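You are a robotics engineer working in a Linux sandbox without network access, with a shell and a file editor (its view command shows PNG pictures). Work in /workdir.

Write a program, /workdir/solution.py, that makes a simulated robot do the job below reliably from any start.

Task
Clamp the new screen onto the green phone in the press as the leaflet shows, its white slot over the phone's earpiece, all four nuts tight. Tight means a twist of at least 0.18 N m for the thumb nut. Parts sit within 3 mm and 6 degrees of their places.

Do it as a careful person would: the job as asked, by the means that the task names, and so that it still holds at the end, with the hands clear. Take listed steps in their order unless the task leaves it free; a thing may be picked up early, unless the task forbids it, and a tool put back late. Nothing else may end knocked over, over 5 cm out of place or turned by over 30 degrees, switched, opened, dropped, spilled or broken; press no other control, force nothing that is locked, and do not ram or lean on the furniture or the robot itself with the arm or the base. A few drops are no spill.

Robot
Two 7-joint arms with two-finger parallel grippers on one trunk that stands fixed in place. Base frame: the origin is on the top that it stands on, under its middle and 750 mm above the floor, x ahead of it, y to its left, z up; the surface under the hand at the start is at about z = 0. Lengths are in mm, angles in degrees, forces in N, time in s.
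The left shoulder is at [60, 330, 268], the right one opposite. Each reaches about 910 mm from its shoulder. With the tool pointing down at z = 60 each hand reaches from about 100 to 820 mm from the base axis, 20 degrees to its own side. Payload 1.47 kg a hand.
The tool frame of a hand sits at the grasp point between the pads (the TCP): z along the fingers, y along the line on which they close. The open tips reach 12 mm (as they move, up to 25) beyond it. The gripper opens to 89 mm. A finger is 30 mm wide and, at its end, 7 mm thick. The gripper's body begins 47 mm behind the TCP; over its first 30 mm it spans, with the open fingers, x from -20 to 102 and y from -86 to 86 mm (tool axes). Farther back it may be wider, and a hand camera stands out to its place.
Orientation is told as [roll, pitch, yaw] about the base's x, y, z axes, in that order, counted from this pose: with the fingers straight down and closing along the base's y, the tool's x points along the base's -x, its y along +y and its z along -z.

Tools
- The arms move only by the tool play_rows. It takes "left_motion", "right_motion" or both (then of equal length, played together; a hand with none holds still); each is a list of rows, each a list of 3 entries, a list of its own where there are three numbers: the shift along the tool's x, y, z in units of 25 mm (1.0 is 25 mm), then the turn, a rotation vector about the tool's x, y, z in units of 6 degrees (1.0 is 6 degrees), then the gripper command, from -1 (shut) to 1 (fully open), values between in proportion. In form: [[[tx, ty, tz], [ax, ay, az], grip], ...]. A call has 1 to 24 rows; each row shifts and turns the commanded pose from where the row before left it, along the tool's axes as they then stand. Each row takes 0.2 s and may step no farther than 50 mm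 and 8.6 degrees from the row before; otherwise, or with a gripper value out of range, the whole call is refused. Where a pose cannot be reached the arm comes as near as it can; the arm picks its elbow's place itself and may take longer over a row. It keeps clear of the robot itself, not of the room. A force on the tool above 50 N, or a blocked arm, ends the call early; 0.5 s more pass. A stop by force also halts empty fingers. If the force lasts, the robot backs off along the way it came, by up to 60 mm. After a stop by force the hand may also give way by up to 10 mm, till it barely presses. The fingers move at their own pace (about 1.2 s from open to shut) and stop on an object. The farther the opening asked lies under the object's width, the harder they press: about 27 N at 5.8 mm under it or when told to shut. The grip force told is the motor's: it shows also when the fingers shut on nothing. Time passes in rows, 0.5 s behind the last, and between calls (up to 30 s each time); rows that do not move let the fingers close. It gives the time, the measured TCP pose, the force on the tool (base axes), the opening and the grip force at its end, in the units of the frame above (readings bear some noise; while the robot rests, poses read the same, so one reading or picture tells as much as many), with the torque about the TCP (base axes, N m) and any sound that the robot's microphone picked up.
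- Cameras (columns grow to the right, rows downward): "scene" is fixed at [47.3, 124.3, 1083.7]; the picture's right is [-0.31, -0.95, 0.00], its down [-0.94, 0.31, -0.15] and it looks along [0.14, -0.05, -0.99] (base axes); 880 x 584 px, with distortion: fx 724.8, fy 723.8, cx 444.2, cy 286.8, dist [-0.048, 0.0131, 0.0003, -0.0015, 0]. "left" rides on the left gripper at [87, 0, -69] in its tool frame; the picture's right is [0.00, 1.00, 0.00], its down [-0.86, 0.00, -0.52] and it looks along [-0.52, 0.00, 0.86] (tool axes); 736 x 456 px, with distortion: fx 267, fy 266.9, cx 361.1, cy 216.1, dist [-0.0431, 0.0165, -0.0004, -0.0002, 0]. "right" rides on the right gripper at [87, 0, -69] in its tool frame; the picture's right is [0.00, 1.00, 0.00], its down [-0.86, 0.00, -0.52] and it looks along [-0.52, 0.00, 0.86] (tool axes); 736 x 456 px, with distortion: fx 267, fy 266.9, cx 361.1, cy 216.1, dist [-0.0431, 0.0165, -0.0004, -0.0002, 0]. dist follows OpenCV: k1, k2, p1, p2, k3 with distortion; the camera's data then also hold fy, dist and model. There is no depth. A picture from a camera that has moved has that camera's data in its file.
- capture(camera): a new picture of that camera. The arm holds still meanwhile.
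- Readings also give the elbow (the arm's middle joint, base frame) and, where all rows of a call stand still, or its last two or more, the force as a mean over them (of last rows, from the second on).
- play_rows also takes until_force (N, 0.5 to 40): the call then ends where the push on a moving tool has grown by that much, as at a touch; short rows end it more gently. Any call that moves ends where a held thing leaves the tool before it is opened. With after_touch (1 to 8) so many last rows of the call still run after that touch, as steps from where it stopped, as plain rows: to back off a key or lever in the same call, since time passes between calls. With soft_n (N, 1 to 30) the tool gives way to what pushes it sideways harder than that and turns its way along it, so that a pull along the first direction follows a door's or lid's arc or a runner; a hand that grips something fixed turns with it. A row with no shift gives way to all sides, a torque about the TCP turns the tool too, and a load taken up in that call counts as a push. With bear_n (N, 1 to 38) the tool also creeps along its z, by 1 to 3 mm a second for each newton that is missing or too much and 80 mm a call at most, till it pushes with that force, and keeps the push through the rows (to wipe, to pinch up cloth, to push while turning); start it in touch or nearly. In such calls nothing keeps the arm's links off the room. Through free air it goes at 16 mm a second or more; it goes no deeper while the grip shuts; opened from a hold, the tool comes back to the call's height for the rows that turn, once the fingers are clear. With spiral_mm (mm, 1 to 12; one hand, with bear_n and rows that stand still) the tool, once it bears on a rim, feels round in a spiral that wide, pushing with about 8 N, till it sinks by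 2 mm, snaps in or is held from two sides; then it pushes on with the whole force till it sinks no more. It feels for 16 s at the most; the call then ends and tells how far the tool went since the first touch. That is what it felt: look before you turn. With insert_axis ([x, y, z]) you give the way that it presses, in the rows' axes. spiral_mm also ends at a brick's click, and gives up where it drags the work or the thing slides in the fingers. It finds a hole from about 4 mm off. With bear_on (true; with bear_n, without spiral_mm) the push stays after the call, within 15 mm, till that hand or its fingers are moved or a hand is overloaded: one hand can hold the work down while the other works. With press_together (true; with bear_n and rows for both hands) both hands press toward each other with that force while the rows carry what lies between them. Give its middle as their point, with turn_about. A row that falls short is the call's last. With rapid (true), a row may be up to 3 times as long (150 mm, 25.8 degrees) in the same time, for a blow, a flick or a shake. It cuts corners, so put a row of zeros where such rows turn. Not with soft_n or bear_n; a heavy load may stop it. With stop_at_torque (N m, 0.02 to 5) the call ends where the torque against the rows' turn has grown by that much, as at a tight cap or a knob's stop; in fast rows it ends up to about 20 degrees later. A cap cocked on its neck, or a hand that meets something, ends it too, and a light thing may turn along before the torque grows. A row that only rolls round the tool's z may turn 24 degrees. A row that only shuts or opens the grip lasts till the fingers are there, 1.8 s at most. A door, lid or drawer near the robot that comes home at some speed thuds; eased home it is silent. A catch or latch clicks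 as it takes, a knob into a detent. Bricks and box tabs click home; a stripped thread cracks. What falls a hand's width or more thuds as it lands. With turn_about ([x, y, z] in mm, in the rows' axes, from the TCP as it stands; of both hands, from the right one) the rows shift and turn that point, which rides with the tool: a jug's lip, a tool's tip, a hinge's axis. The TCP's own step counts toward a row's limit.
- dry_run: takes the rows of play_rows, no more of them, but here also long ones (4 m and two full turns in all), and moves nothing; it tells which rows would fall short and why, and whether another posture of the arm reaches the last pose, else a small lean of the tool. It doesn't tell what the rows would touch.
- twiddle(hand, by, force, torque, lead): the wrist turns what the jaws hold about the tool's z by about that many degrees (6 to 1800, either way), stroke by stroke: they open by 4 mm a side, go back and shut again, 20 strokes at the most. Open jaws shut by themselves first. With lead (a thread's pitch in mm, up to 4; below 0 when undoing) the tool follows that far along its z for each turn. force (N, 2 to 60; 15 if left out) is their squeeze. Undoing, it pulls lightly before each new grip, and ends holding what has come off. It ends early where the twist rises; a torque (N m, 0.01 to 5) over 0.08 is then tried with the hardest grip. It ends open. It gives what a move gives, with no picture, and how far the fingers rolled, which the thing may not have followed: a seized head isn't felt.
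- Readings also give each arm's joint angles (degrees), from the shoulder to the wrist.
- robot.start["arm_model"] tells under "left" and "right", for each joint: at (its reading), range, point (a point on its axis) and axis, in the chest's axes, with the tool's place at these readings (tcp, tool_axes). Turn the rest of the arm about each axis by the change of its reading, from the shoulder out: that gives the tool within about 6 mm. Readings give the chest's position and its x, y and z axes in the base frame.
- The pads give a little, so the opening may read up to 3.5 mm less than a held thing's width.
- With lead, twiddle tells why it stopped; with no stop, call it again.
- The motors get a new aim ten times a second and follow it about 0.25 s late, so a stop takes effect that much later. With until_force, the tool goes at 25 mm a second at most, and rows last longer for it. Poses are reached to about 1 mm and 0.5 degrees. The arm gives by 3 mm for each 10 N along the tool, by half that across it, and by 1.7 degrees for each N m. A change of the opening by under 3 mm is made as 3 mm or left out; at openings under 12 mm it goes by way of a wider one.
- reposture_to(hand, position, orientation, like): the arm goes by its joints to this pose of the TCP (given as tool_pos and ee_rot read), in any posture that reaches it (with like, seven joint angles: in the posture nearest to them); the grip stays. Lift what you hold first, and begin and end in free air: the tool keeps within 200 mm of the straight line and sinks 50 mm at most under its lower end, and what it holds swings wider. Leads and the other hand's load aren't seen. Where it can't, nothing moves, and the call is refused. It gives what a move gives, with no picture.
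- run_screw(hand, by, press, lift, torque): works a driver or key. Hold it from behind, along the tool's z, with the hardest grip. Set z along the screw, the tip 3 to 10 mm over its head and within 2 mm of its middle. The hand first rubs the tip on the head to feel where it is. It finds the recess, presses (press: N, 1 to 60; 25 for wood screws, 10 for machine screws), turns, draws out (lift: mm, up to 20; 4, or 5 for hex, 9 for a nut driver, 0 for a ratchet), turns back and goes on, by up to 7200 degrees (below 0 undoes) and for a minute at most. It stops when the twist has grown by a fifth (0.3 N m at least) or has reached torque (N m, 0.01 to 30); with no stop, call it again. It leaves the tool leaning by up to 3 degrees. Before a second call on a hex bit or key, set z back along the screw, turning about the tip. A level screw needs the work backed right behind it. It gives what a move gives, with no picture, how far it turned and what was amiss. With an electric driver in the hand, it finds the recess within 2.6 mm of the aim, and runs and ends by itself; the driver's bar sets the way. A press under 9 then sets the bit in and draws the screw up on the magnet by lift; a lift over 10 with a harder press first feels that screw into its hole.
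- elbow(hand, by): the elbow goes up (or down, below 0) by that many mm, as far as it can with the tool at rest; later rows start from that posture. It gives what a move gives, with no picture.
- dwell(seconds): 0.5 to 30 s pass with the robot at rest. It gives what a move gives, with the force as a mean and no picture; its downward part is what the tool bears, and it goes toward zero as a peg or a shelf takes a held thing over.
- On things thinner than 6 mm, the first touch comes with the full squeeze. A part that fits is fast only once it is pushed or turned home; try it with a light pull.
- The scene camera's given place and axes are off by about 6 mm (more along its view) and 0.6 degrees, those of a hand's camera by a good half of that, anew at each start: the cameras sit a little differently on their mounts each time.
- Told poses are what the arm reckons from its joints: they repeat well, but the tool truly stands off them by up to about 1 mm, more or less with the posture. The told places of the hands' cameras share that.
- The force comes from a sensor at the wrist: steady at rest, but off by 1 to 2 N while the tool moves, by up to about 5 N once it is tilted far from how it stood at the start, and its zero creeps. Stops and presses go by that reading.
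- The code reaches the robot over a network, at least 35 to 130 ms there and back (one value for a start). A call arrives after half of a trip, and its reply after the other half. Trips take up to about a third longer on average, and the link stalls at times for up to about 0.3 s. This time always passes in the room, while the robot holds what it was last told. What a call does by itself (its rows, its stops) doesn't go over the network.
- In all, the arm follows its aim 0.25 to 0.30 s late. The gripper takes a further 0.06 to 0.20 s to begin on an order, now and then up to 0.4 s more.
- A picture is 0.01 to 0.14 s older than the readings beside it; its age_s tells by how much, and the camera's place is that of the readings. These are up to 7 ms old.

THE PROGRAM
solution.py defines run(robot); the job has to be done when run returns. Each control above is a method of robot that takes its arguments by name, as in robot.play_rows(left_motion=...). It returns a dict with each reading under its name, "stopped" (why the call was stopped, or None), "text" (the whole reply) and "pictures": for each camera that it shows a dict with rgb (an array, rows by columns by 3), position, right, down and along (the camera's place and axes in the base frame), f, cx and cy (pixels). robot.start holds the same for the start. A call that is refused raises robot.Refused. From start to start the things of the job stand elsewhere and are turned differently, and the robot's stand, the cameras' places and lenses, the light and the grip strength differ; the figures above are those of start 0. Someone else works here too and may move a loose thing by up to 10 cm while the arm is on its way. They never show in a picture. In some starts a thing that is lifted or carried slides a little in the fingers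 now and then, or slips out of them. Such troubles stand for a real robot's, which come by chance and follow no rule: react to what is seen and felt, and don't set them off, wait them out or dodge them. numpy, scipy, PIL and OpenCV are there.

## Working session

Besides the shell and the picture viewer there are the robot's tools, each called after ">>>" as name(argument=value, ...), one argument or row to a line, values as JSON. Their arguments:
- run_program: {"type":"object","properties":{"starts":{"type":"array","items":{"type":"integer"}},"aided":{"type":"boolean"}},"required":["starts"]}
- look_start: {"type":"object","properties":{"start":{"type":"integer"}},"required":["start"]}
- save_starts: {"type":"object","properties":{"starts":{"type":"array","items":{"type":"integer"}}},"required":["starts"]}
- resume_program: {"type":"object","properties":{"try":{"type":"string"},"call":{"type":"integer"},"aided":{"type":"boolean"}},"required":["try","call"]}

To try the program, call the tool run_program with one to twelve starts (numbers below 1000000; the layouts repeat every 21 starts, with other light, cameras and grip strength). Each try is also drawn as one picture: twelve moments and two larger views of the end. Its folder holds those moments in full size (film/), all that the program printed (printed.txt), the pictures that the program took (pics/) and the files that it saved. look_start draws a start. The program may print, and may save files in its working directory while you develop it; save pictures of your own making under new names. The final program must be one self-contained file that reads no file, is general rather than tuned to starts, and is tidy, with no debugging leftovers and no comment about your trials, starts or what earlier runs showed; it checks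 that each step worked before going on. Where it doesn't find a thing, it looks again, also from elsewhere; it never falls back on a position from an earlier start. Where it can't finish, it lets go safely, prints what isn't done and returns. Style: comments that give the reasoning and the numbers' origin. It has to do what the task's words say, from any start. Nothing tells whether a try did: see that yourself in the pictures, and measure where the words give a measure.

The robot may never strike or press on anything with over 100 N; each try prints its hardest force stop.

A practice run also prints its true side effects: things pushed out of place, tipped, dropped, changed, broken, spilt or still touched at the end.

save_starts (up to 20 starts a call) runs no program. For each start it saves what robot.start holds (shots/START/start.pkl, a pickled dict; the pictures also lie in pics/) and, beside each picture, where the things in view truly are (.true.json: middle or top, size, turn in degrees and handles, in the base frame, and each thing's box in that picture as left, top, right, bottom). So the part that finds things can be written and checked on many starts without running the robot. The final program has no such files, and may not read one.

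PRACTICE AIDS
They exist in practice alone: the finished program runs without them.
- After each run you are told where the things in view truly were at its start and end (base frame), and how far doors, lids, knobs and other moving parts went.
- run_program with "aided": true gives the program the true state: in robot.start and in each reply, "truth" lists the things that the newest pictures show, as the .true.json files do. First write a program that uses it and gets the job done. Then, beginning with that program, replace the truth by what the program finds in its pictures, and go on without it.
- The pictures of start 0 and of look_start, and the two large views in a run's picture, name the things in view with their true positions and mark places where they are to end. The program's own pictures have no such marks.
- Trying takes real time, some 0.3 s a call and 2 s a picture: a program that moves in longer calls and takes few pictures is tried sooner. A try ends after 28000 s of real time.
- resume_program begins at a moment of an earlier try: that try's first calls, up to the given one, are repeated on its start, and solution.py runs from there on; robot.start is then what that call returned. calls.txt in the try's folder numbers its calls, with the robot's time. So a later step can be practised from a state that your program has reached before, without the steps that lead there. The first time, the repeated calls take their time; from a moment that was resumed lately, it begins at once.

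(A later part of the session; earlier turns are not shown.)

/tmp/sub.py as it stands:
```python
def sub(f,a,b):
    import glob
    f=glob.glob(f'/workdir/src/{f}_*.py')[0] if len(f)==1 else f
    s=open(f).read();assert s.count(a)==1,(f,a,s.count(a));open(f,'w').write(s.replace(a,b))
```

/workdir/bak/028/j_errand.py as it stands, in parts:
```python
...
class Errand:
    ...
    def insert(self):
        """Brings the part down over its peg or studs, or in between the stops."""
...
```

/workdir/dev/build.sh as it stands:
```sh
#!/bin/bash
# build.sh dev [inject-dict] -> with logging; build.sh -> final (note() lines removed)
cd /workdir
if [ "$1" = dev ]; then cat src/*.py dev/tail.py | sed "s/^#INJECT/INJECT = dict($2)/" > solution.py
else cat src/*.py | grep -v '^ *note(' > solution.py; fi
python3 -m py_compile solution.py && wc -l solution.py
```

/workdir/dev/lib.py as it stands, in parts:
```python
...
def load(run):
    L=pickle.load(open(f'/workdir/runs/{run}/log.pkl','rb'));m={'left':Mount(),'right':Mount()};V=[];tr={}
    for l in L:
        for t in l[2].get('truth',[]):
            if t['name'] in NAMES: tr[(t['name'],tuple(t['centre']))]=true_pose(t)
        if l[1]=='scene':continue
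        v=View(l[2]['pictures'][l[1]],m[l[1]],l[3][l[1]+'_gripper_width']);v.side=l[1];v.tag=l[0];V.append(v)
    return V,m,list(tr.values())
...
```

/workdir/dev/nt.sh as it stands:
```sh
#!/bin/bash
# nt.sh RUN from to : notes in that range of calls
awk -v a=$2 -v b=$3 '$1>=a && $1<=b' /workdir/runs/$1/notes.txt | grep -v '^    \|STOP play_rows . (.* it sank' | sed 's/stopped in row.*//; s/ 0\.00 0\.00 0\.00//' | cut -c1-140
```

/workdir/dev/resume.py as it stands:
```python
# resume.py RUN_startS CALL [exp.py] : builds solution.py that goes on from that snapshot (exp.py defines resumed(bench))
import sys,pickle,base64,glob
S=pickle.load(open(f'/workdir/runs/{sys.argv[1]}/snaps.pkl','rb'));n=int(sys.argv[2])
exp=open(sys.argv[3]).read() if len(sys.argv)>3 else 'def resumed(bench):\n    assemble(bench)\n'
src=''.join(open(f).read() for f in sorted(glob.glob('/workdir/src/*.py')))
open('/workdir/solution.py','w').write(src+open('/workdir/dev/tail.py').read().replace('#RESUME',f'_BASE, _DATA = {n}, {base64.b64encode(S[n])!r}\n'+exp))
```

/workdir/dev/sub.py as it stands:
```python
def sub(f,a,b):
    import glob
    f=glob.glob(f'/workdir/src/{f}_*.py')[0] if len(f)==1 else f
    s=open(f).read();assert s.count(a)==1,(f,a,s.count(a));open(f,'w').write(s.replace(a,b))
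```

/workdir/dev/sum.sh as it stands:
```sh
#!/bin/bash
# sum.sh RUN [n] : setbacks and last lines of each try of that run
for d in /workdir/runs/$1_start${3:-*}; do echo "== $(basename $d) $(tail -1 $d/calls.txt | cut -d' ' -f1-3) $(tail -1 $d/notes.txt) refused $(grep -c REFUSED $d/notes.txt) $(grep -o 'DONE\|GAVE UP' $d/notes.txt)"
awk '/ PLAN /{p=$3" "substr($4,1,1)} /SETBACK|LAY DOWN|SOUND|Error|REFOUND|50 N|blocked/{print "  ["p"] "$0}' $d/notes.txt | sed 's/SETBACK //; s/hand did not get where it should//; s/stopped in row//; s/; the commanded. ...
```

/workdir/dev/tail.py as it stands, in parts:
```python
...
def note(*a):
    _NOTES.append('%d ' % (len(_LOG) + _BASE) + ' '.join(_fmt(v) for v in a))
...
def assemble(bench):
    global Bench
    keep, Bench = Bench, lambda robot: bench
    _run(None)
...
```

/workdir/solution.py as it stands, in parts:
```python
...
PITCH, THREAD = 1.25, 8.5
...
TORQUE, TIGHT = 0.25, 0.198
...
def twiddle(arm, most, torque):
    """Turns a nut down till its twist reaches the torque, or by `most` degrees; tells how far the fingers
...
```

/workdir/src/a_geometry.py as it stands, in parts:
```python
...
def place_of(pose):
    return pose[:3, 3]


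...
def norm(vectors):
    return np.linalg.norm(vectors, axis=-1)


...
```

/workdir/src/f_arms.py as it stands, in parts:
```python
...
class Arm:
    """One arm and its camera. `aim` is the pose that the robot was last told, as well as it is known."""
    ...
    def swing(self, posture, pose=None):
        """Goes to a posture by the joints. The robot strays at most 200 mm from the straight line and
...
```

```bash
cd /workdir && cat src/f_arms.py
```

```text
# --------------------------------------------------------------------------------------
# The arms: their postures, and moving them.
# --------------------------------------------------------------------------------------

class Setback(Exception):
    """A step didn't work out; the job looks again and goes on from what it finds."""


class OutOfReach(Setback):
    """The arm can't do what was planned; nothing has changed on the table."""


class PressMoved(Setback):
    """The press isn't where it was last seen."""


# Balls that stand for an arm: 2 for its column, 5 from the shoulder to the elbow, 4 on to the wrist, and
# 7 in the tool frame for the hand. Their radii give the distances that the robot keeps, as dry_run tells them.
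HAND_BALLS = np.array([(0, 0, -240), (0, 0, -165), (0, 41, -75), (0, -41, -75), (87, 0, -70), (0, 22, 0), (0, -22, 0)])
RADII = np.array([63, 63, 63, 55, 55, 60, 65, 65, 65, 62, 80, 82, 75, 48, 48, 22, 25, 25])


class Links:
    """An arm's kinematics from the robot's own model, for many postures at once."""

    def __init__(self, model, chest):
        self.at, self.range = np.array(model['at']), np.array(model['range'])
        self.axes = unit(np.array(model['axis'])) @ chest[:3, :3].T
        self.points = apply(chest, model['point'])
        self.tool = chest @ frame(model['tcp'], np.array(model['tool_axes']).T)
        self.cross = np.cross(np.eye(3), self.axes[:, None])
        self.shoulder = self.points[0]

    def forward(self, joints):
        """The tool's poses, and a point on each joint's axis with that axis."""
        angles = np.radians(joints - self.at)[..., None, None]
        turns = np.eye(3) + np.sin(angles) * self.cross + (1 - np.cos(angles)) * (self.cross @ self.cross)
        rotation, offset = np.tile(np.eye(3), (len(joints), 1, 1)), np.zeros((len(joints), 3))
        points, axes = [], []
        for k, point in enumerate(self.points):
            points.append(rotation @ point + offset)
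            axes.append(rotation @ self.axes[k])
            rotation = rotation @ turns[:, k]
            offset = points[-1] - rotation @ point
        poses = np.tile(np.eye(4), (len(joints), 1, 1))
        poses[:, :3, :3], poses[:, :3, 3] = rotation, offset
        return poses @ self.tool, np.stack(points, 1), np.stack(axes, 1)

    def solve(self, goals, joints, rounds):
        """Moves each posture to its goal by the least joint motion; also tells which got there."""
        low, high = self.range[:, 0] + 3, self.range[:, 1] - 3
        for done in range(rounds + 1):
            poses, points, axes = self.forward(joints)
            # A radian of the tool's turn counts as 250 mm, the length of the hand from the wrist.
            turning = Rotation.from_matrix(goals[:, :3, :3] @ np.swapaxes(poses[:, :3, :3], 1, 2)).as_rotvec()
            error = np.c_[goals[:, :3, 3] - poses[:, :3, 3], 250 * turning]
            if done == rounds or norm(error).max() < 1:
                return joints, norm(error) < 2
            effect = np.concatenate([np.cross(axes, poses[:, None, :3, 3] - points), 250 * axes], 2)
            for _ in range(2):
                square = np.swapaxes(effect, 1, 2) @ effect + 100 * np.eye(6)
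                step = np.degrees(effect @ np.linalg.solve(square, error[..., None]))[..., 0]
                # A joint that is at its limit and would go on is left out, and the others try again.
                effect = effect * ~((joints <= low) & (step < 0) | (joints >= high) & (step > 0))[..., None]
            joints = np.clip(joints + step / np.maximum(abs(step).max(1, keepdims=True) / 30, 1), low, high)

    def balls(self, joints):
        """The centres of the balls that stand for the arm; see RADII."""
        poses, points, _ = self.forward(joints)
        column = np.broadcast_to(self.shoulder - np.outer((180, 90), (0, 0, 1)), (len(joints), 2, 3))
        upper = np.linspace(points[:, 1], points[:, 2], 5, axis=1)
        fore = np.linspace(points[:, 3], points[:, 4], 5, axis=1)[:, 1:]
        return np.concatenate([column, upper, fore, placed(HAND_BALLS, poses)], 1)

    def gap(self, joints, strangers):
        """How far each posture keeps the arm from itself and from the strangers, which are balls too."""
        balls = self.balls(joints)
        own = norm(balls[:, 9:, None] - balls[:, None, :6]) - RADII[9:, None] - RADII[:6]
        other = norm(balls[:, 4:, None] - strangers[:, :3]) - RADII[4:, None] - strangers[:, 3]
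        return np.minimum(own.min((1, 2)), other.min((1, 2)))

    def strain(self, joints, strangers):
        """How awkward each posture is: 0 for a relaxed one, infinite for one that isn't clear."""
        gap = self.gap(joints, strangers)
        margin = np.minimum(joints - self.range[:, 0], self.range[:, 1] - joints)
        strain = ((ramp(margin, 25, 0) ** 2).sum(1) * 2 + ramp(gap, 25, 0) ** 2 * 5
                  + (joints[:, 2] / 90) ** 2 + (joints[:, 4] / 120) ** 2 + 3 * ramp(joints[:, 5], 15, 0)
                  # Nearly stretched out, the arm can't lift straight up.
                  + 3 * ramp(joints[:, 3], 45, 20))
        return np.where(gap > 0, strain, np.inf)

    def postures(self, goals, strangers):
        """The easiest posture for each goal, and its strain."""
        # Seeds: the plain posture and, for goals near the arm's own foot, the elbow swung to either
        # side; each with the hand at three turns.
        kinds = np.array([(0, 0, 0, 120, 0, 60), (30, -25, -30, 160, -20, 45), (-30, -25, 30, 160, 20, 45)], float)
        goals = np.array(goals)
        away = goals[:, :3, 3] - self.shoulder
        bearing = np.degrees(np.arctan2(away[:, 1], away[:, 0])) * self.axes[0, 2]
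        near = norm(away[:, :2]) < 260
        tries = [(k, np.r_[seed[0] + bearing[k], seed[1:], roll]) for k in np.flatnonzero(norm(away[:, :2]) < 900)
                 for seed in (kinds if near[k] else kinds[:1]) for roll in (-120, 0, 120)]
        best, least = np.zeros((len(goals), 7)), np.full(len(goals), np.inf)
        if tries:
            owners, seeds = map(np.array, zip(*tries))
            joints, reached = self.solve(goals[owners], seeds, 25)
            for k, posture, strain in zip(owners, joints, np.where(reached, self.strain(joints, strangers), np.inf)):
                if strain < least[k]:
                    best[k], least[k] = posture, strain
        return best, least


# The pole that carries the scene camera leans back from the mast's plate; as balls (x, y, z, radius).
POLE = np.linspace((-2, 0, 104, 35), (-110, 0, 583, 35), 12)


class Arm:
    """One arm and its camera. `aim` is the pose that the robot was last told, as well as it is known."""

    def __init__(self, robot, side, readings):
        self.robot, self.side, self.readings = robot, side, readings
        chest = frame(readings['chest position'], np.array(readings['chest axes']).T)
        self.links, self.mount = Links(readings['arm_model'][side], chest), Mount()
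        self.skew, self.asked = np.eye(4), OPEN
        self.aim = self.pose
        # Parked, the hand is out to its own side, far enough for the upper arm to stand straight up.
        self.outward = 1 if side == 'left' else -1
        self.rest = upright(*self.links.shoulder[:2] + (260, 370 * self.outward), 180 + 55 * self.outward, TALL + 75) @ DOWN
        self.rest_posture = self.links.postures([self.rest], POLE)[0]
        self.strangers = POLE
        self.parked = False

    def reading(self, name):
        return self.readings[f'{self.side}_{name}']

    @property
    def pose(self):
        return self.mount.arm @ tool_pose(self.reading('tool_pos'), self.reading('ee_rot')) @ self.skew

    @property
    def joints(self):
        return np.array(self.reading('joint angles'))

    @property
    def opening(self):
        return self.reading('gripper_width')

    def call(self, tool, **arguments):
        """Moves by one of the robot's tools; tells why it stopped early or was refused, if so."""
        self.parked = False
        try:
            self.readings.update(getattr(self.robot, tool)(**arguments))
        except self.robot.Refused as refusal:
            self.readings['stopped'] = f'refused: {refusal}'
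        return self.readings['stopped']

    def look(self):
        view = View(self.robot.capture(camera=self.side)['pictures'][self.side], self.mount, self.opening)
        # The camera's told pose and the tool's differ by some tenths of a mm. Parts are measured
        # from the camera, so the tool is reckoned from there too.
        change = inverse(self.pose) @ view.tool
        self.skew, self.aim = self.skew @ change, self.aim @ change
        return view

    def rows(self, poses, step, turn_step):
        rows, here = [], self.aim
        for pose in poses:
            distance, angle = apart(here, pose)
            count = int(max(distance / step, angle / turn_step)) + 1
            for there in [blend(here, pose, k / count) for k in range(1, count + 1)]:
                motion, here = untwist(inverse(here) @ there), there
                rows.append([(motion[:3] / 25).tolist(), (motion[3:] / 6).tolist(), 2 * self.asked / OPEN - 1])
        return rows

    def play(self, rows, **options):
        for first in range(0, len(rows), 24):
            stopped = self.call('play_rows', **{f'{self.side}_motion': rows[first:first + 24]}, **options)
            if stopped:
                self.aim = self.pose
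                return stopped
        return None

    def attempt(self, *poses, step=30.0, **options):
        """Goes through the poses in straight lines; tells whether it got to the last."""
        if self.play(self.rows(poses, step, 8.0), **options):
            return False
        distance, angle = apart(poses[-1], self.pose)
        reached = distance < 4 and angle < 2
        # Each move lands with a scatter of some 0.4 mm that doesn't last, so only half of a miss is believed.
        self.aim = blend(poses[-1], self.pose, 0.5) if reached else self.pose
        return reached

    def move(self, *poses, **options):
        # After a call that has pressed on something, the robot's aim may lie off its pose; one miss shows by how much.
        if not (self.attempt(*poses, **options) or not self.readings['stopped'] and self.attempt(poses[-1], **options)):
            raise Setback(f'the {self.side} hand did not get where it should ({self.readings["stopped"]})')

    def press(self, poses, force, **options):
        """Goes through the poses while the tool bears along its fingers with that force."""
        self.play(self.rows(poses, 4, 8), bear_n=force, **options)
        self.aim = self.pose

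    def roll_left(self):
        """How far the wrist can still roll about the tool's z, the way that screws a nut on."""
        way = np.sign(self.links.axes[6] @ self.links.tool[:3, 2])
        return (way * (self.links.range[6] - self.joints[6])).max() - 5

    def can_follow(self, poses):
        """The robot's own word on whether its rows get through these poses from here."""
        poses = [poses[k] for k in np.unique(np.linspace(0, len(poses) - 1, 24).round().astype(int))]
        try:
            return 'short' not in self.robot.dry_run(**{f'{self.side}_motion': self.rows(poses, 1e3, 1e3)})['text']
        except self.robot.Refused:
            return False

    def set_opening(self, opening):
        self.asked = float(np.clip(opening, 0, OPEN))
        if abs(self.opening - self.asked) > 1:
            self.play(self.rows([self.aim], 1, 1))

    def swing(self, posture, pose=None):
        """Goes to a posture by the joints. The robot strays at most 200 mm from the straight line and
        50 mm under it, so a swing that comes near those bounds is made in halves."""
        way = self.links.forward(np.linspace(self.joints, posture, 21))[0]
        places = way[:, :3, 3]
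        if (norm(places - np.linspace(places[0], places[-1], 21)).max() > 130
                or places[:, 2].min() < places[[0, -1], 2].min() - 30):
            return self.swing((self.joints + posture) / 2) and self.swing(posture, pose)
        pose = way[-1] if pose is None else pose
        told = inverse(self.mount.arm) @ pose @ inverse(self.skew)
        stopped = self.call('reposture_to', hand=self.side, position=place_of(told).tolist(),
                            orientation=roll_pitch_yaw(told).tolist(), like=posture.tolist())
        self.aim = self.pose
        if stopped and stopped.startswith('refused'):
            # Rows may come nearer to the other arm than a swing may.
            return self.attempt(*way[2:-1:2], pose, step=45)
        return not stopped and apart(pose, self.pose)[0] < 10

    def approaches(self, goals):
        """The easiest posture for each goal, and its strain there or on the way in."""
        postures, strains = self.links.postures(goals, self.strangers)
        behind, reached = self.links.solve(backed(goals, HOVER), postures, 8)
        return postures, np.maximum(strains, np.where(reached, self.links.strain(behind, self.strangers), np.inf))

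    def drawn_in(self, pose):
        """The pose moved to where the arm turns freely: 340 mm from the shoulder, ahead of the mast,
        and over all that stands."""
        away = (place_of(pose) - self.links.shoulder) * (1, 1, 0)
        bearing = self.outward * max(self.outward * np.degrees(np.arctan2(away[1], away[0])), -50)
        return at_least(frame(apply(turn(z=bearing), (340, 0, 0)) - away) @ pose, TALL + 75)

    def routes(self, goal, posture, room):
        """Free ways to over a goal, as (poses, postures): direct and low ones first, then high and drawn-in ones."""
        for first, last, drawn_in in ((110, 110, 0), (170, 110, 0), (170, 170, 0), (110, 110, 1), (170, 170, 1),
                                      (240, 240, 1), (TALL + 75, TALL + 75, 0), (TALL + 75, 110, 1), (110, TALL + 75, 1)):
            start, end = at_least(self.aim, first), at_least(goal, last)
            stations = [start, self.drawn_in(start), self.drawn_in(end), end] if drawn_in else [start, end]
            seeds = np.repeat([self.joints, posture], len(stations) // 2, 0)
            postures, reached = self.links.solve(np.array(stations), seeds, 20)
            way = np.concatenate([np.linspace(a, b, 30) for a, b in zip(postures, postures[1:])])
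            # Between its ends the swing may differ from this guess, and is given more room.
            spare = np.minimum(np.sin(np.linspace(0, np.pi, len(way))) * 5, 1)
            if (reached.all() and (self.links.gap(way, self.strangers) > 15 * spare - 15).all()
                    and (room.clearance(self.links.forward(way)[0], self.opening) >= 30 * spare).all()):
                yield stations, postures

    def draw_in(self, room):
        """Gets out of a cramped posture along straight lines, on which the robot itself keeps its arms apart."""
        inside = self.drawn_in(self.aim)
        for start in (at_least(self.aim, height) for height in (110, 170, 240, TALL + 75)):
            if (room.clearance(np.array([blend(start, inside, k / 40) for k in range(41)]), self.opening) > 10).all():
                return self.attempt(start, inside, step=45)
        return False

    def travel(self, goal, posture, room):
        """Takes the empty hand to a pose. A way that the robot gives up is planned anew from where it ended."""
        for skip in (0, 0, 2):
            for stations, postures in itertools.islice(self.routes(goal, posture, room), skip, skip + 1):
                if apart(self.aim, stations[0])[0] > 2:
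                    self.attempt(stations[0], step=45)
                if all(map(self.swing, postures[1:], stations[1:])) and (
                        apart(stations[-1], goal)[0] < 2 or self.attempt(goal, step=45)):
                    return
            self.draw_in(room)
        raise OutOfReach(f'there is no free way for the {self.side} hand')

    def park(self, room):
        if not self.parked:
            self.travel(self.rest, self.rest_posture[0], room)
            self.parked = True
```

```bash
cd /workdir && for d in runs/052_* runs/037_*; do echo $(basename $d) $(awk '/ NUT /{s=$3;on=1} on&&$2=="twiddle"{printf "%s:%d ", s,$3}' $d/notes.txt); done; python3 - <<'E'
import pickle
s,L=pickle.load(open('/workdir/runs/052_start320/rec.pkl','rb'))
for i in (737,744):
    n,k,r=L[i-1];print(n,k,{a:b for a,b in r.items() if a in('left_torque','right_torque','fingers rolled','time_s')});print(r['text'][-420:])
E
```

```text
052_start315 0:393 2:342 1:397 3:406 0:9 2:1 1:1 3:9
052_start316 0:385 2:349 1:383 3:394 0:1 2:1 1:1 3:1
052_start317 0:373 2:308 1:362 3:377 0:1 2:20 1:10 3:9
052_start318 0:350 2:347 1:360 3:405 0:1 2:10 1:21 3:11
052_start319 0:423 2:305 1:331 3:351 0:61 2:1 1:21 3:1 0:10
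052_start320 0:386 2:304 1:398 3:383 0:10 2:67 1:57 3:57 0:50 2:56 1:1 3:1 0:51 2:1 1:1 3:10 0:322 2:1 1:79 3:20 0:10 2:50 1:203 3:1 0:513 2:1 1:260 3:203 0:571 2:1 1:1 3:10 0:1
052_start321 0:366 2:327 1:365 3:404 0:21 2:1 1:1 3:21
037_start217 0:555 2:304 1:363 3:387 0:91 2:1 1:22 3:22 0:1
037_start218 0:385 2:310 1:433 3:352 0:10 2:44 1:10 3:57 0:1 2:1 1:21 3:10
037_start219
037_start220 0:412 2:334 1:300 3:387 0:61 2:1 1:26 3:40 0:17 2:29 1:1 3:11
037_start223 0:326 2:303 1:381 3:339 0:19 2:10 1:1 3:10
037_start225 0:383 2:410 1:434 3:400 0:10 2:52 1:21 3:1 0:21 2:15
037_start229 0:544 0:1124 0:1135 2:285 1:435 3:398 0:0 2:17 1:11 3:11
twiddle {'hand': 'left', 'by': 1800, 'lead': 1.25, 'torque': 0.25} {'time_s': 2087.1, 'left_torque': [0.17, 0.07, -0.01], 'right_torque': [0.03, -0.1, -0.01], 'fingers rolled': 513.0}
 -0.9]
right_mean force: [-0.64, -0.49, -0.91]
right_torque: [0.03, -0.1, -0.01]
right_gripper_width: 37.1
right_finger_force: 0.0
right_joint angles: [-53.3, -5.3, -1.7, 104.5, 0.0, 80.7, 0.1]
right_elbow: [74.0, -351.0, 564.9]
chest position: [0.1, 0.1, 268.0]
chest axes: [[1.0, 0.0, 0.0], [0.0, 1.0, 0.0], [0.0, 0.0, 1.0]]
fingers rolled: 513.0
strokes: 8
stopped: the twist at the wrist rose to the torque asked for
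twiddle {'hand': 'left', 'by': 1800, 'lead': 1.25, 'torque': 0.25} {'time_s': 2106.7, 'left_torque': [0.21, 0.05, -0.01], 'right_torque': [0.05, -0.11, 0.0], 'fingers rolled': 1.0}
.5, -1.1]
right_mean force: [-0.65, -0.52, -0.93]
right_torque: [0.05, -0.11, 0.0]
right_gripper_width: 37.1
right_finger_force: 0.0
right_joint angles: [-53.3, -5.3, -1.7, 104.5, 0.0, 80.7, 0.1]
right_elbow: [74.0, -351.0, 564.9]
chest position: [0.1, 0.1, 268.0]
chest axes: [[1.0, 0.0, 0.0], [0.0, 1.0, 0.0], [0.0, 0.0, 1.0]]
fingers rolled: 1.0
strokes: 2
stopped: the twist at the wrist rose to the torque asked for
```

```bash
cd /workdir && grep -n 'SNAP' runs/052_start320/notes.txt | awk -F'[: ]' '$2>=622 && $2<=665' | tr '\n' ' '; cat > /tmp/e.py <<'E'
def resumed(bench):
    keep=Arm.call
    def call(self,tool,**k):
        if tool=='twiddle' and k['torque']>.1:
            k['force']=40;p=place_of(self.pose);a=[t['yaw'] for t in sorted((t for t in self.readings.get('truth',[]) if 'nut' in t['name']),key=lambda t:norm(np.array(t['centre'])-p))[:1]]
            r=keep(self,tool,**k);b=[t['yaw'] for t in sorted((t for t in self.readings.get('truth',[]) if 'nut' in t['name']),key=lambda t:norm(np.array(t['centre'])-p))[:1]]
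            note('TW',a,b,self.readings.get('fingers rolled'),self.readings.get('strokes'));return r
        return keep(self,tool,**k)
    Arm.call=call
    assemble(bench)
E
```

```text
387:622 SNAP 616 392:628 SNAP 622 397:634 SNAP 628 402:640 SNAP 634 407:646 SNAP 640 412:653 SNAP 647 417:660 SNAP 654 
```

```bash
cd /workdir && python3 dev/resume.py 052_start320 647 /tmp/e.py
```

```text
(no output)
```

>>> resume_program(
  try="052_start320",
  call=647,
  aided=true,
)

```text
start 320: the program ran to its end; ended at 1629 s after 13 calls; force stops 1, the hardest at 50 N; side effects: none; picture: runs/053_start320/film.png
truly, at the start (base frame, mm): press base middle [357.0, 375.0, 32.0], turned -90.0 degrees; corner stop middle [216.0, 507.0, 10.0], turned -148.0 degrees; corner stop middle [183.0, 429.0, 10.0], turned 103.0 degrees; corner stop middle [473.0, 343.0, 10.0], turned 32.0 degrees; corner stop middle [284.0, 509.0, 10.0], turned 76.0 degrees; silicone pad middle [467.0, 170.0, 3.0], turned -90.0 degrees; screenless phone middle [103.0, 524.0, 4.0], turned 101.0 degrees; new screen middle [354.0, 580.0, 13.0], turned -90.0 degrees; press plate middle [440.0, 575.0, 5.0], turned -90.0 degrees; clamp bar middle [360.0, 203.0, 6.0], turned -41.0 degrees; clamp bar middle [178.0, 223.0, 6.0], turned 136.0 degrees; thick washer middle [247.0, 102.0, 12.0], turned -87.0 degrees; thick washer middle [292.0, 103.0, 12.0], turned -90.0 degrees; thick washer middle [342.0, 103.0, 12.0], turned -90.0 degrees; thick washer middle [392.0, 103.0, 12.0], turned -90.0 degrees; thumb nut middle [283.0, 40.0, 8.0], turned 99.0 degrees
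truly, at the end (base frame, mm): press base middle [356.0, 377.0, 32.0], turned -90.0 degrees; corner stop middle [389.0, 310.0, 24.0], turned -91.0 degrees; corner stop middle [324.0, 310.0, 24.0], turned 180.0 degrees; corner stop middle [324.0, 444.0, 24.0], turned 91.0 degrees; corner stop middle [389.0, 444.0, 24.0], turned 2.0 degrees; silicone pad middle [357.0, 377.0, 16.0], turned -90.0 degrees; screenless phone middle [357.0, 377.0, 23.0], turned -90.0 degrees; press plate middle [356.0, 377.0, 33.0], turned -90.0 degrees; clamp bar middle [356.0, 337.0, 48.0], turned -91.0 degrees; clamp bar middle [356.0, 416.0, 44.0], turned -90.0 degrees; thick washer middle [308.0, 337.0, 62.0], turned 22.0 degrees; thick washer middle [307.0, 416.0, 51.0], turned -29.0 degrees; thick washer middle [404.0, 416.0, 52.0], turned -28.0 degrees; thick washer middle [404.0, 337.0, 50.0], turned -62.0 degrees; thumb nut middle [404.0, 337.0, 61.0], turned -117.0 degrees; thumb nut middle [308.0, 417.0, 61.0], turned 15.0 degrees
The screen is clamped on the phone, and all four nuts are tight.
```

```bash
cd /workdir; grep ' TW\| twiddle\|SETB\|DONE\|GAVE\|SOUND' runs/053_start320/notes.txt | grep -v STOP | cut -c1-130 | head -40
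```

```text
651 TW [-117] [-117] 10.0 2
651 twiddle 10.0 60 the twist at the wrist rose to the torque asked for
657 TW [-117] [-117] 1.0 2
657 twiddle 1.0 59 the twist at the wrist rose to the torque asked for
660 DONE
```

```bash
cd /workdir; grep -c '50 N\|STOP' runs/053_start320/notes.txt; python3 - <<'E'
import sys; sys.path.insert(0,'dev')
from sub import sub
sub('k','''def twiddle(arm, most, torque):
    """Turns a nut down till its twist reaches the torque, or by `most` degrees; tells how far the fingers
    rolled and what twist stopped them."""''','''def twiddle(arm, most, torque, squeeze):
    """Turns a nut down till its twist reaches the torque, or by `most` degrees; tells how far the fingers
    rolled and what twist stopped them."""''')
sub('k',"lead=PITCH, torque=torque)","lead=PITCH, torque=torque, force=squeeze)")
sub('k',"    rolled, twisted = twiddle(arm, 2700, TORQUE)\n","    # Under a light squeeze the pads may slide round a nut that is tight already, as if it still turned.\n    rolled, twisted = twiddle(arm, 2700, TORQUE, 40)\n")
sub('j',"twiddle(self.arm, 1700, 0.06)","twiddle(self.arm, 1700, 0.06, 15)")
E
dev/build.sh dev; cat >> solution.py <<'E'
_keep=Arm.call
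def _call(self,tool,**k):
    if tool=='twiddle' and k['torque']>.1:
        p=place_of(self.pose);y=lambda:[(t['yaw'],t['centre'][2]) for t in self.readings.get('truth',[]) if 'nut' in t['name'] and norm(np.array(t['centre'][:2])-p[:2])<15]
        a=y();r=_keep(self,tool,**k);note('TW',a,y(),self.readings.get('fingers rolled'),self.readings.get('strokes'));return r
    return _keep(self,tool,**k)
Arm.call=_call
E
```

```text
2
2655 solution.py
```

>>> run_program(
  starts=[320,322],
  aided=true,
)

```text
start 320: the program ran to its end; ended at 2489 s after 746 calls; force stops 0; side effects: none; picture: runs/054_start320/film.png
truly, at the start (base frame, mm): press base middle [357.0, 375.0, 32.0], turned -90.0 degrees; corner stop middle [216.0, 507.0, 10.0], turned -148.0 degrees; corner stop middle [183.0, 429.0, 10.0], turned 103.0 degrees; corner stop middle [473.0, 343.0, 10.0], turned 32.0 degrees; corner stop middle [284.0, 509.0, 10.0], turned 76.0 degrees; silicone pad middle [467.0, 170.0, 3.0], turned -90.0 degrees; screenless phone middle [103.0, 524.0, 4.0], turned 101.0 degrees; new screen middle [354.0, 580.0, 13.0], turned -90.0 degrees; press plate middle [440.0, 575.0, 5.0], turned -90.0 degrees; clamp bar middle [360.0, 203.0, 6.0], turned -41.0 degrees; clamp bar middle [178.0, 223.0, 6.0], turned 136.0 degrees; thick washer middle [247.0, 102.0, 12.0], turned -87.0 degrees; thick washer middle [292.0, 103.0, 12.0], turned -90.0 degrees; thick washer middle [342.0, 103.0, 12.0], turned -90.0 degrees; thick washer middle [392.0, 103.0, 12.0], turned -90.0 degrees; thumb nut middle [283.0, 40.0, 8.0], turned 99.0 degrees
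truly, at the end (base frame, mm): press base middle [357.0, 376.0, 32.0], turned -90.0 degrees; corner stop middle [390.0, 305.0, 35.0], turned -90.0 degrees; corner stop middle [325.0, 308.0, 24.0], turned 178.0 degrees; corner stop middle [325.0, 444.0, 24.0], turned 90.0 degrees; corner stop middle [390.0, 443.0, 24.0], turned 2.0 degrees; silicone pad middle [358.0, 375.0, 16.0], turned -90.0 degrees; screenless phone middle [358.0, 375.0, 23.0], turned -90.0 degrees; press plate middle [358.0, 374.0, 33.0], turned -89.0 degrees; clamp bar middle [357.0, 336.0, 44.0], turned -90.0 degrees; clamp bar middle [357.0, 415.0, 44.0], turned -90.0 degrees; thick washer middle [309.0, 335.0, 51.0], turned -36.0 degrees; thick washer middle [310.0, 416.0, 51.0], turned -33.0 degrees; thick washer middle [406.0, 416.0, 52.0], turned -60.0 degrees; thick washer middle [406.0, 335.0, 52.0], turned -64.0 degrees; thumb nut middle [405.0, 336.0, 62.0], turned 119.0 degrees; thumb nut middle [309.0, 416.0, 61.0], turned 34.0 degrees
The screen is clamped on the phone, and all four nuts are tight.

start 322: the program ran to its end; ended at 1694 s after 651 calls; force stops 0; side effects: none; picture: runs/054_start322/film.png
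truly, at the start (base frame, mm): press base middle [357.0, 399.0, 32.0], turned -91.0 degrees; corner stop middle [285.0, 196.0, 10.0], turned 84.0 degrees; corner stop middle [222.0, 364.0, 10.0], turned 11.0 degrees; corner stop middle [230.0, 453.0, 10.0], turned 69.0 degrees; corner stop middle [437.0, 175.0, 10.0], turned -150.0 degrees; silicone pad middle [557.0, 59.0, 3.0], turned -66.0 degrees; screenless phone middle [113.0, 584.0, 4.0], turned -168.0 degrees; new screen middle [354.0, 580.0, 13.0], turned -90.0 degrees; press plate middle [454.0, 583.0, 5.0], turned -94.0 degrees; clamp bar middle [474.0, 383.0, 6.0], turned -172.0 degrees; clamp bar middle [150.0, 337.0, 6.0], turned 170.0 degrees; thick washer middle [242.0, 103.0, 12.0], turned -90.0 degrees; thick washer middle [292.0, 103.0, 12.0], turned -90.0 degrees; thick washer middle [342.0, 103.0, 12.0], turned -90.0 degrees; thick washer middle [392.0, 103.0, 12.0], turned -90.0 degrees; thumb nut middle [65.0, 106.0, 8.0], turned -40.0 degrees
truly, at the end (base frame, mm): press base middle [357.0, 399.0, 32.0], turned -91.0 degrees; corner stop middle [323.0, 332.0, 24.0], turned 179.0 degrees; corner stop middle [391.0, 465.0, 24.0], turned 0.0 degrees; corner stop middle [326.0, 467.0, 24.0], turned 89.0 degrees; corner stop middle [388.0, 331.0, 24.0], turned -91.0 degrees; silicone pad middle [355.0, 398.0, 16.0], turned 88.0 degrees; screenless phone middle [357.0, 398.0, 23.0], turned 88.0 degrees; press plate middle [357.0, 398.0, 33.0], turned -91.0 degrees; clamp bar middle [358.0, 439.0, 44.0], turned -91.0 degrees; clamp bar middle [357.0, 360.0, 44.0], turned 89.0 degrees; thick washer middle [308.0, 360.0, 52.0], turned -34.0 degrees; thick washer middle [309.0, 440.0, 52.0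], turned -29.0 degrees; thick washer middle [405.0, 437.0, 52.0], turned -29.0 degrees; thick washer middle [404.0, 358.0, 52.0], turned -61.0 degrees; thumb nut middle [310.0, 440.0, 61.0], turned -6.0 degrees; thumb nut middle [405.0, 438.0, 62.0], turned 176.0 degrees
The screen is clamped on the phone, and all four nuts are tight.
```

```bash
cd /workdir; dev/sum.sh 054 8; for d in runs/054_*; do echo == $d; awk '$2=="NUT"{s=$3} $2=="TW"{$1="";$2="";print s":"$0}' $d/notes.txt | head -36; grep ' twiddle' $d/notes.txt | grep -v 'STOP\|rose to\|None' | head -3; done
```

```text
== 054_start320 740 2488.9 s cpu 71 refused 6 DONE
  [pad l] 157 the left  ( 11 : the held thing left the tool; the co
  [pad l] 164 REFOUND pad [449 344 7.9] 14.8 None 0.83 [[[449 345 11.0] 14 0.00]]
  [bar r] 312 there is no free way for the right hand
  [bar r] 322 there is no free way for the right hand
  [nut l] 451 the left  ( 10 : the held thing left the tool; the co
  [nut l] 458 REFOUND nut [415 46 0.00] 0.00 None 0.90 [[[415 47 8.0] 0 0.00]]
  [nut l] 611 a nut does not get tight on its washer
== 054_start322 648 1694.5 s cpu 70 refused 3 DONE
  [stop r] 53 the right  ( 5 : the held thing left the tool; the c
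  [stop r] 60 REFOUND stop [428 175 0.00] 0.00 None 0.70 [[[431 186 10.0] 0 0.00]]
  [pad l] 195 the pad is not where it was
  [pad l] 202 REFOUND pad [554 0.74 0.00] 0.00 None 0.83 [[[555 0.00 3.0] 0 0.00]]
  [pad l] 215 the left  ( 16 : the held thing left the tool; the co
  [pad l] 222 REFOUND pad [420 287 16.5] 34 None 0.77 [[[422 287 19.0] 33 0.00]]
  [pad r] 247 REFOUND pad [410 246 0.00] 0.00 None 0.80 [[[411 245 3.0] 0 0.00]]
  [nut r] 557 there is no free way for the right hand
== runs/054_start320
0:  [] [] 790 9
0:  [] [] 100 3
2:  [[123 63]] [[93 62]] 372 5
1:  [] [] 667 9
1:  [] [] 758 7
1:  [] [] 840 7
1:  [] [] 435 6
3:  [] [] 306 4
0:  [] [] 392 7
2:  [[-126 62]] [[129 62]] 83 3
1:  [] [] 53 2
3:  [] [] 1.0 2
0:  [] [] 781 6
0:  [] [] 1.0 2
2:  [[129 62]] [[126 62]] 10.0 2
1:  [] [] 10.0 2
3:  [] [] 136 5
0:  [] [] 727 8
2:  [[127 62]] [[122 62]] 1.0 2
1:  [] [] 60 2
3:  [] [] 1.0 2
0:  [] [] 20 2
2:  [[122 62]] [[119 62]] 143 6
1:  [] [] 51 2
3:  [] [] 21 2
0:  [] [] 10.0 2
2:  [[119 62]] [[119 62]] 1.0 2
1:  [] [] 1.0 2
== runs/054_start322
0:  [[55 63]] [[-49 61]] 574 9
2:  [] [] 394 5
1:  [] [] 396 5
3:  [] [] 398 5
0:  [[4.0 62]] [[-6.0 62]] 1.0 2
2:  [] [] 1.0 2
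1:  [] [] 12.0 2
3:  [] [] 1.0 2
```

```bash
cd /workdir && python3 - <<'E'
import pickle,numpy as np
s,L=pickle.load(open('runs/054_start320/rec.pkl','rb'))
last=None
for i,(n,k,r) in enumerate(L,1):
    if isinstance(r,str): continue
    for t in r.get('truth',[]):
        if 'stop' in t['name'] and np.hypot(t['centre'][0]-390,t['centre'][1]-307)<14:
            cur=(tuple(t['centre']),t.get('tilt'),t['yaw'])
            if last is None or abs(cur[0][2]-last[0][2])>=1 or abs(cur[1]-last[1])>=2: print(i,n,cur,r['left_tool_pos'],r['right_tool_pos']);last=cur
E
grep 'PLAN\|SETB' runs/054_start320/notes.txt | cut -c1-95 | head -22
```

```text
96 play_rows ((390.0, 308.0, 80.0), 0, -90.0) [391.0, 303.1, 99.8] [319.5, -699.0, 340.4]
98 play_rows ((390.0, 309.0, 42.0), 0, -90.0) [390.2, 303.5, 60.7] [319.5, -699.0, 340.5]
100 play_rows ((390.0, 308.0, 38.0), 0, -90.0) [390.2, 302.3, 56.9] [319.6, -699.0, 340.4]
101 play_rows ((390.0, 308.0, 34.0), 0, -90.0) [390.0, 302.4, 53.7] [319.6, -699.0, 340.4]
102 play_rows ((389.0, 308.0, 24.0), 0, -90.0) [389.6, 302.4, 42.6] [319.6, -699.0, 340.4]
607 twiddle ((390.0, 308.0, 29.0), 2, -91.0) [309.7, 335.5, 85.9] [319.8, -699.3, 339.8]
608 twiddle ((390.0, 304.0, 36.0), 24, -92.0) [310.4, 336.4, 83.5] [319.8, -699.3, 339.8]
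684 twiddle ((390.0, 305.0, 35.0), 23, -91.0) [405.6, 334.9, 84.9] [319.9, -699.3, 339.7]
711 twiddle ((390.0, 305.0, 35.0), 21, -90.0) [406.2, 334.1, 86.2] [319.9, -699.3, 339.7]
39 PLAN stop left [476 353 0.00] 0 1.3 0.00 0.00 [-2.0 12.4 0.01 140 0.00 28 -150]
63 PLAN stop left [279 519 0.00] 3 0.82 0.00 0.00 [-40 -8.2 0.40 167 0.17 22 127]
85 PLAN stop left [214 496 0.00] 2 2.5 0.00 0.00 [-6.6 -28 -58 174 -49 32 15.1]
106 PLAN stop left [174 435 0.00] None 3.7 30 30 [-57 -15.1 -6.1 172 23 49 21]
121 PLAN stop left [278 511 0.00] 1 2.1 0.00 0.00 [-41 -9.6 2.9 168 1.3 22 -69]
144 PLAN pad left [468 170 0.00] 0 0.74 0.00 0.00 [21 16.3 0.02 136 -0.01 28 111]
157 SETBACK the left hand did not get where it should (stopped in row 11 (left hand): the held 
164 PLAN pad left [449 344 7.9] None 6.7 14.8 0.00 [-5.6 16.3 0.72 131 -2.3 48 -92]
178 PLAN pad left [470 120 0.00] 0 1.8 0.00 0.00 [26 18.2 -0.06 133 0.05 29 147]
198 PLAN phone left [103 524 0.00] None 12.0 15.0 15.0 [-116 -36 54 177 47 53 -8.1]
211 PLAN phone left [233 551 0.00] 0 1.3 0.00 0.00 [-51 -7.0 -1.2 167 -0.42 19.6 -21]
232 PLAN screen left [355 581 12.0] 0 0.68 0.00 0.00 [-40 7.7 -0.06 146 0.03 26 -130]
259 PLAN plate left [441 576 0.00] 0 0.68 0.00 0.00 [-33 18.3 -0.00 132 0.01 29 -123]
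278 PLAN bar left [360 203 0.00] 1 0.70 0.00 0.00 [25 -0.87 -1.7 158 -0.06 22 72]
298 PLAN bar right [178 223 0.00] None 4.0 15.0 15.0 [71 42 5.6 90 4.2 62 28]
312 SETBACK there is no free way for the right hand
312 PLAN bar right [178 223 0.00] None 5.0 15.0 15.0 [67 42 10.8 90 0.33 62 -150]
322 SETBACK there is no free way for the right hand
322 PLAN bar left [178 223 0.00] None 6.5 45 45 [62 -12.4 -66 170 25 51 -156]
338 PLAN bar left [310 201 0.00] 0 1.2 0.00 0.00 [26 -8.5 1.5 167 0.62 21 -93]
360 PLAN washer left [392 103 10.0] 2 0.49 0.00 0.00 [34 9.3 -0.02 143 0.02 28 -145]
379 PLAN washer left [342 103 10.0] 3 0.67 0.00 0.00 [38 3.4 0.64 151 -0.08 25 39]
```

```bash
cd /workdir && python3 - <<'E'
import pickle,numpy as np
s,L=pickle.load(open('runs/054_start320/rec.pkl','rb'))
for i in (590,591,592,593,594,605,606,607,608,609,610,611):
    n,k,r=L[i-1]
    if isinstance(r,str): print(i,r);continue
    print(i,n,k.get('by',''),'pos',r['left_tool_pos'],r['left_ee_rot'],'F',r['left_wrist_force'],'J',np.round(r['left_joint angles']).astype(int).tolist(),r.get('fingers rolled'),r.get('strokes'),r.get('sound'),(r.get('stopped') or '')[:60])
    if n=='twiddle' or i in(591,606): print('     ',' '.join('%s%s/%s'%(t['name'].split()[-1][:3],[int(c) for c in t['centre']],t.get('tilt')) for t in r['truth'] if t['name'].split()[-1] in('base','plate','bar','nut') and abs(t['centre'][1]-375)<100).replace(', ',','))
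E
dev/nt.sh 054_start320 585 615 | grep -v 'SNAP\|STOP\|TW' | cut -c1-120
```

```text
590 reposture_to  pos [310.7, 416.4, 126.0] [0.1, -0.1, 150.3] F [0.9, -1.0, 0.7] J [-16, -34, -3, 165, -2, 49, -47] None None None 
585 twiddle 930 63 None
586 twiddle 1700 61 None
588 press [0.74 -0.84 -0.24] 0.16 0.72
588 placed [0.22 -0.36 -0.02 0.57 -0.13 -0.05] 0.84
591 press [-0.61 0.15 0.07] 0.30 0.88
591 NUT 0 [-0.19 -0.04] 55 0.91
593 twiddle 790 59 None
594 twiddle 890 60 the twist at the wrist rose to the torque asked for
598 press [-0.52 0.44 -0.01] 0.07 0.77
598 NUT 2 [-1.3 0.94] 56 0.91
600 twiddle 372 61 the twist at the wrist rose to the torque asked for
604 press [1.7 1.00 -0.09] 0.20 0.77
604 NUT 1 [0.74 -0.37] 56 0.89
606 twiddle 667 61 None
607 twiddle 1425 62 None
608 twiddle 2265 59 None
609 twiddle 2700 59 None
611 SETBACK a nut does not get tight on its washer
614 press [-1.1 0.20 0.24] -0.15 0.56
614 NUT 3 [0.21 -0.10] 55 0.96Traceback (most recent call last):
  File "<stdin>", line 6, in <module>
KeyError: 'left_tool_pos'
```

```bash
cd /workdir && python3 - <<'E'
import pickle,numpy as np
s,L=pickle.load(open('runs/054_start320/rec.pkl','rb'))
for i in (592,593,594,599,600,605,606,607,608,609,610):
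    n,k,r=L[i-1]
    if isinstance(r,str) or 'left_tool_pos' not in r: continue
    print(i,n,k.get('by',''),r['left_tool_pos'],r['left_ee_rot'],'F',r['left_wrist_force'],'J',np.round(r['left_joint angles']).astype(int).tolist(),r.get('fingers rolled'),r.get('strokes'),'t',r['time_s'],r.get('sound'))
    if n=='twiddle': print('     ',' '.join('%s%s/%s'%(t['name'].split()[-1][:3],[int(c) for c in t['centre']],t.get('tilt')) for t in r['truth'] if t['name'].split()[-1] in('base','plate','bar','nut') and abs(t['centre'][1]-375)<100).replace(', ',','))
print([l for l in L[606][2]['text'].split('\n') if not l.startswith(('left','right','chest'))])
E
```

```text
592 play_rows  [310.3, 415.7, 84.8] [0.0, 0.2, 150.1] F [1.1, -0.8, 0.7] J [-16, -27, -4, 169, -2, 38, -47] None None t 1377.8 None
593 twiddle 1800 [309.5, 416.5, 83.8] [-0.2, 0.6, 132.7] F [0.8, -0.8, 0.4] J [-1, -28, -22, 169, -16, 39, -55] 790.0 9 t 1456.8 None
      bas[357,376,32]/0 pla[357,375,33]/1 bar[356,336,45]/0 bar[356,416,44]/1 nut[405,336,63]/0
594 twiddle 1800 [309.5, 415.7, 83.9] [-0.4, -0.1, 25.3] F [1.0, -0.8, 0.6] J [18, -34, -44, 167, -34, 44, -150] 100.0 3 t 1476.9 None
      bas[357,376,32]/0 pla[358,375,33]/1 bar[356,337,45]/0 bar[357,416,44]/1 nut[405,336,63]/0
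599 play_rows  [405.0, 335.9, 86.4] [-0.1, 0.0, 30.0] F [1.0, -1.1, 0.4] J [1, -9, -2, 153, 0, 36, -151] None None t 1483.6 None
600 twiddle 1800 [406.1, 335.3, 85.2] [-0.2, -0.4, 165.0] F [0.7, -1.0, 0.4] J [-5, -8, 4, 153, 1, 36, -16] 372.0 5 t 1532.4 None
      bas[357,376,32]/0 pla[358,375,33]/0 bar[357,337,44]/1 bar[357,415,44]/1 nut[405,336,62]/0
605 play_rows  [309.6, 335.7, 85.7] [0.4, 0.0, 150.4] F [0.9, -1.0, 0.4] J [0, -31, -2, 171, -1, 40, -31] None None t 1538.8 None
606 twiddle 1800 [311.2, 335.5, 85.7] [-0.3, -0.1, -43.9] F [0.5, -0.5, 0.5] J [64, -77, -72, 164, -68, 82, -175] 667.0 9 t 1611.5 None
      bas[357,376,32]/0 pla[358,375,33]/0 bar[357,336,44]/0 bar[357,415,44]/1 nut[405,336,62]/0
607 twiddle 1800 [309.7, 335.5, 85.9] [-0.2, 0.6, 100.2] F [0.6, -0.9, 0.4] J [20, -33, -26, 171, -21, 42, -67] 758.0 7 t 1688.5 None
      bas[357,376,32]/0 pla[358,374,33]/0 bar[357,336,44]/0 bar[357,415,44]/1 nut[405,336,62]/0
608 twiddle 1275.0 [310.4, 336.4, 83.5] [-0.2, -0.2, -26.6] F [0.5, -1.0, 0.3] J [44, -44, -54, 168, -46, 52, -175] 840.0 7 t 1749.1 None
      bas[357,376,32]/0 pla[358,374,33]/0 bar[357,336,44]/0 bar[357,415,44]/1 nut[405,336,62]/0
609 twiddle 435.0 [309.6, 336.0, 83.5] [-0.2, 0.2, 77.7] F [0.3, -1.2, 0.3] J [22, -33, -29, 170, -23, 42, -88] 435.0 6 t 1802.1 None
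      bas[357,376,32]/0 pla[358,374,33]/0 bar[357,336,44]/0 bar[357,415,44]/1 nut[405,336,62]/0
610 play_rows  [309.6, 336.0, 83.5] [-0.2, 0.2, 77.7] F [0.2, -1.2, 0.2] J [22, -33, -29, 170, -23, 42, -88] None None t 1802.9 None
['time_s: 1688.5', 'fingers rolled: 758.0', 'strokes: 7']
```

```bash
cd /workdir && python3 - <<'E'
import pickle,numpy as np,glob,collections
rows=[]
for d in sorted(glob.glob('runs/03[3-7]_*')+glob.glob('runs/05[24]_*')+glob.glob('runs/049_*')):
    try: s,L=pickle.load(open(d+'/rec.pkl','rb'))
    except Exception: continue
    prev=None
    for n,k,r in L:
        if isinstance(r,str): continue
        if n=='twiddle':
            h=k['hand'];p=np.array(prev[h+'_tool_pos']);R=np.hypot(p[0]-60,p[1]-330*(1 if h=='left' else -1))
            J0,J1=np.array(prev[h+'_joint angles']),np.array(r[h+'_joint angles'])
            rows.append((R,J0[3],abs(J1-J0)[:6].max(),k['torque'],r.get('fingers rolled',0),r.get('strokes',0),r['time_s']-prev['time_s'],d[5:],r[h+'_tool_pos'][2]-p[2]))
        if 'left_tool_pos' in r: prev=r
A=np.array([r[:7]+r[8:] for r in rows])
print('R range  n  J4  swing(mean,max) | run-down: deg/stroke | tighten: n, share rolled>500, 30..250')
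for a,b in ((0,240),(240,260),(260,280),(280,300),(300,330),(330,380),(380,500),(500,700),(700,1000)):
    m=(A[:,0]>=a)&(A[:,0]<b)
    if not m.any(): continue
    d=m&(A[:,3]<.1)&(A[:,5]>3);t=m&(A[:,3]>.1)
    print(a,b,m.sum(),'%.0f'%A[m,1].mean(),'%.0f %.0f'%(A[m,2].mean(),A[m,2].max()),'| %.0f'%(A[d,4].sum()/max(A[d,5].sum(),1)),'|',t.sum(),(A[t,4]>500).sum(),((A[t,4]>30)&(A[t,4]<250)).sum(),sorted({r[7][-3:] for r,k in zip(rows,t&(A[:,4]>500)) if k}))
E
ls runs/054_start320/film
```

```text
R range  n  J4  swing(mean,max) | run-down: deg/stroke | tighten: n, share rolled>500, 30..250
0 240 32 173 13 51 | 142 | 20 1 1 ['165']
240 260 63 170 15 70 | 137 | 44 5 8 ['229', '320']
260 280 36 167 18 71 | 132 | 26 7 4 ['217', '320', '322']
280 300 28 163 18 43 | 135 | 13 1 0 ['165']
300 330 59 158 15 44 | 138 | 29 0 1 []
330 380 122 152 8 44 | 141 | 72 0 11 []
380 500 47 137 7 28 | 138 | 26 0 2 []
500 700 48 77 10 37 | 140 | 17 0 0 []
700 1000 3 53 15 19 | 131 | 0 0 0 []
00_0s.png
01_63s.png
02_114s.png
03_185s.png
04_291s.png
05_450s.png
06_620s.png
07_947s.png
08_1190s.png
09_1534s.png
10_2050s.png
11_2489s.png
```

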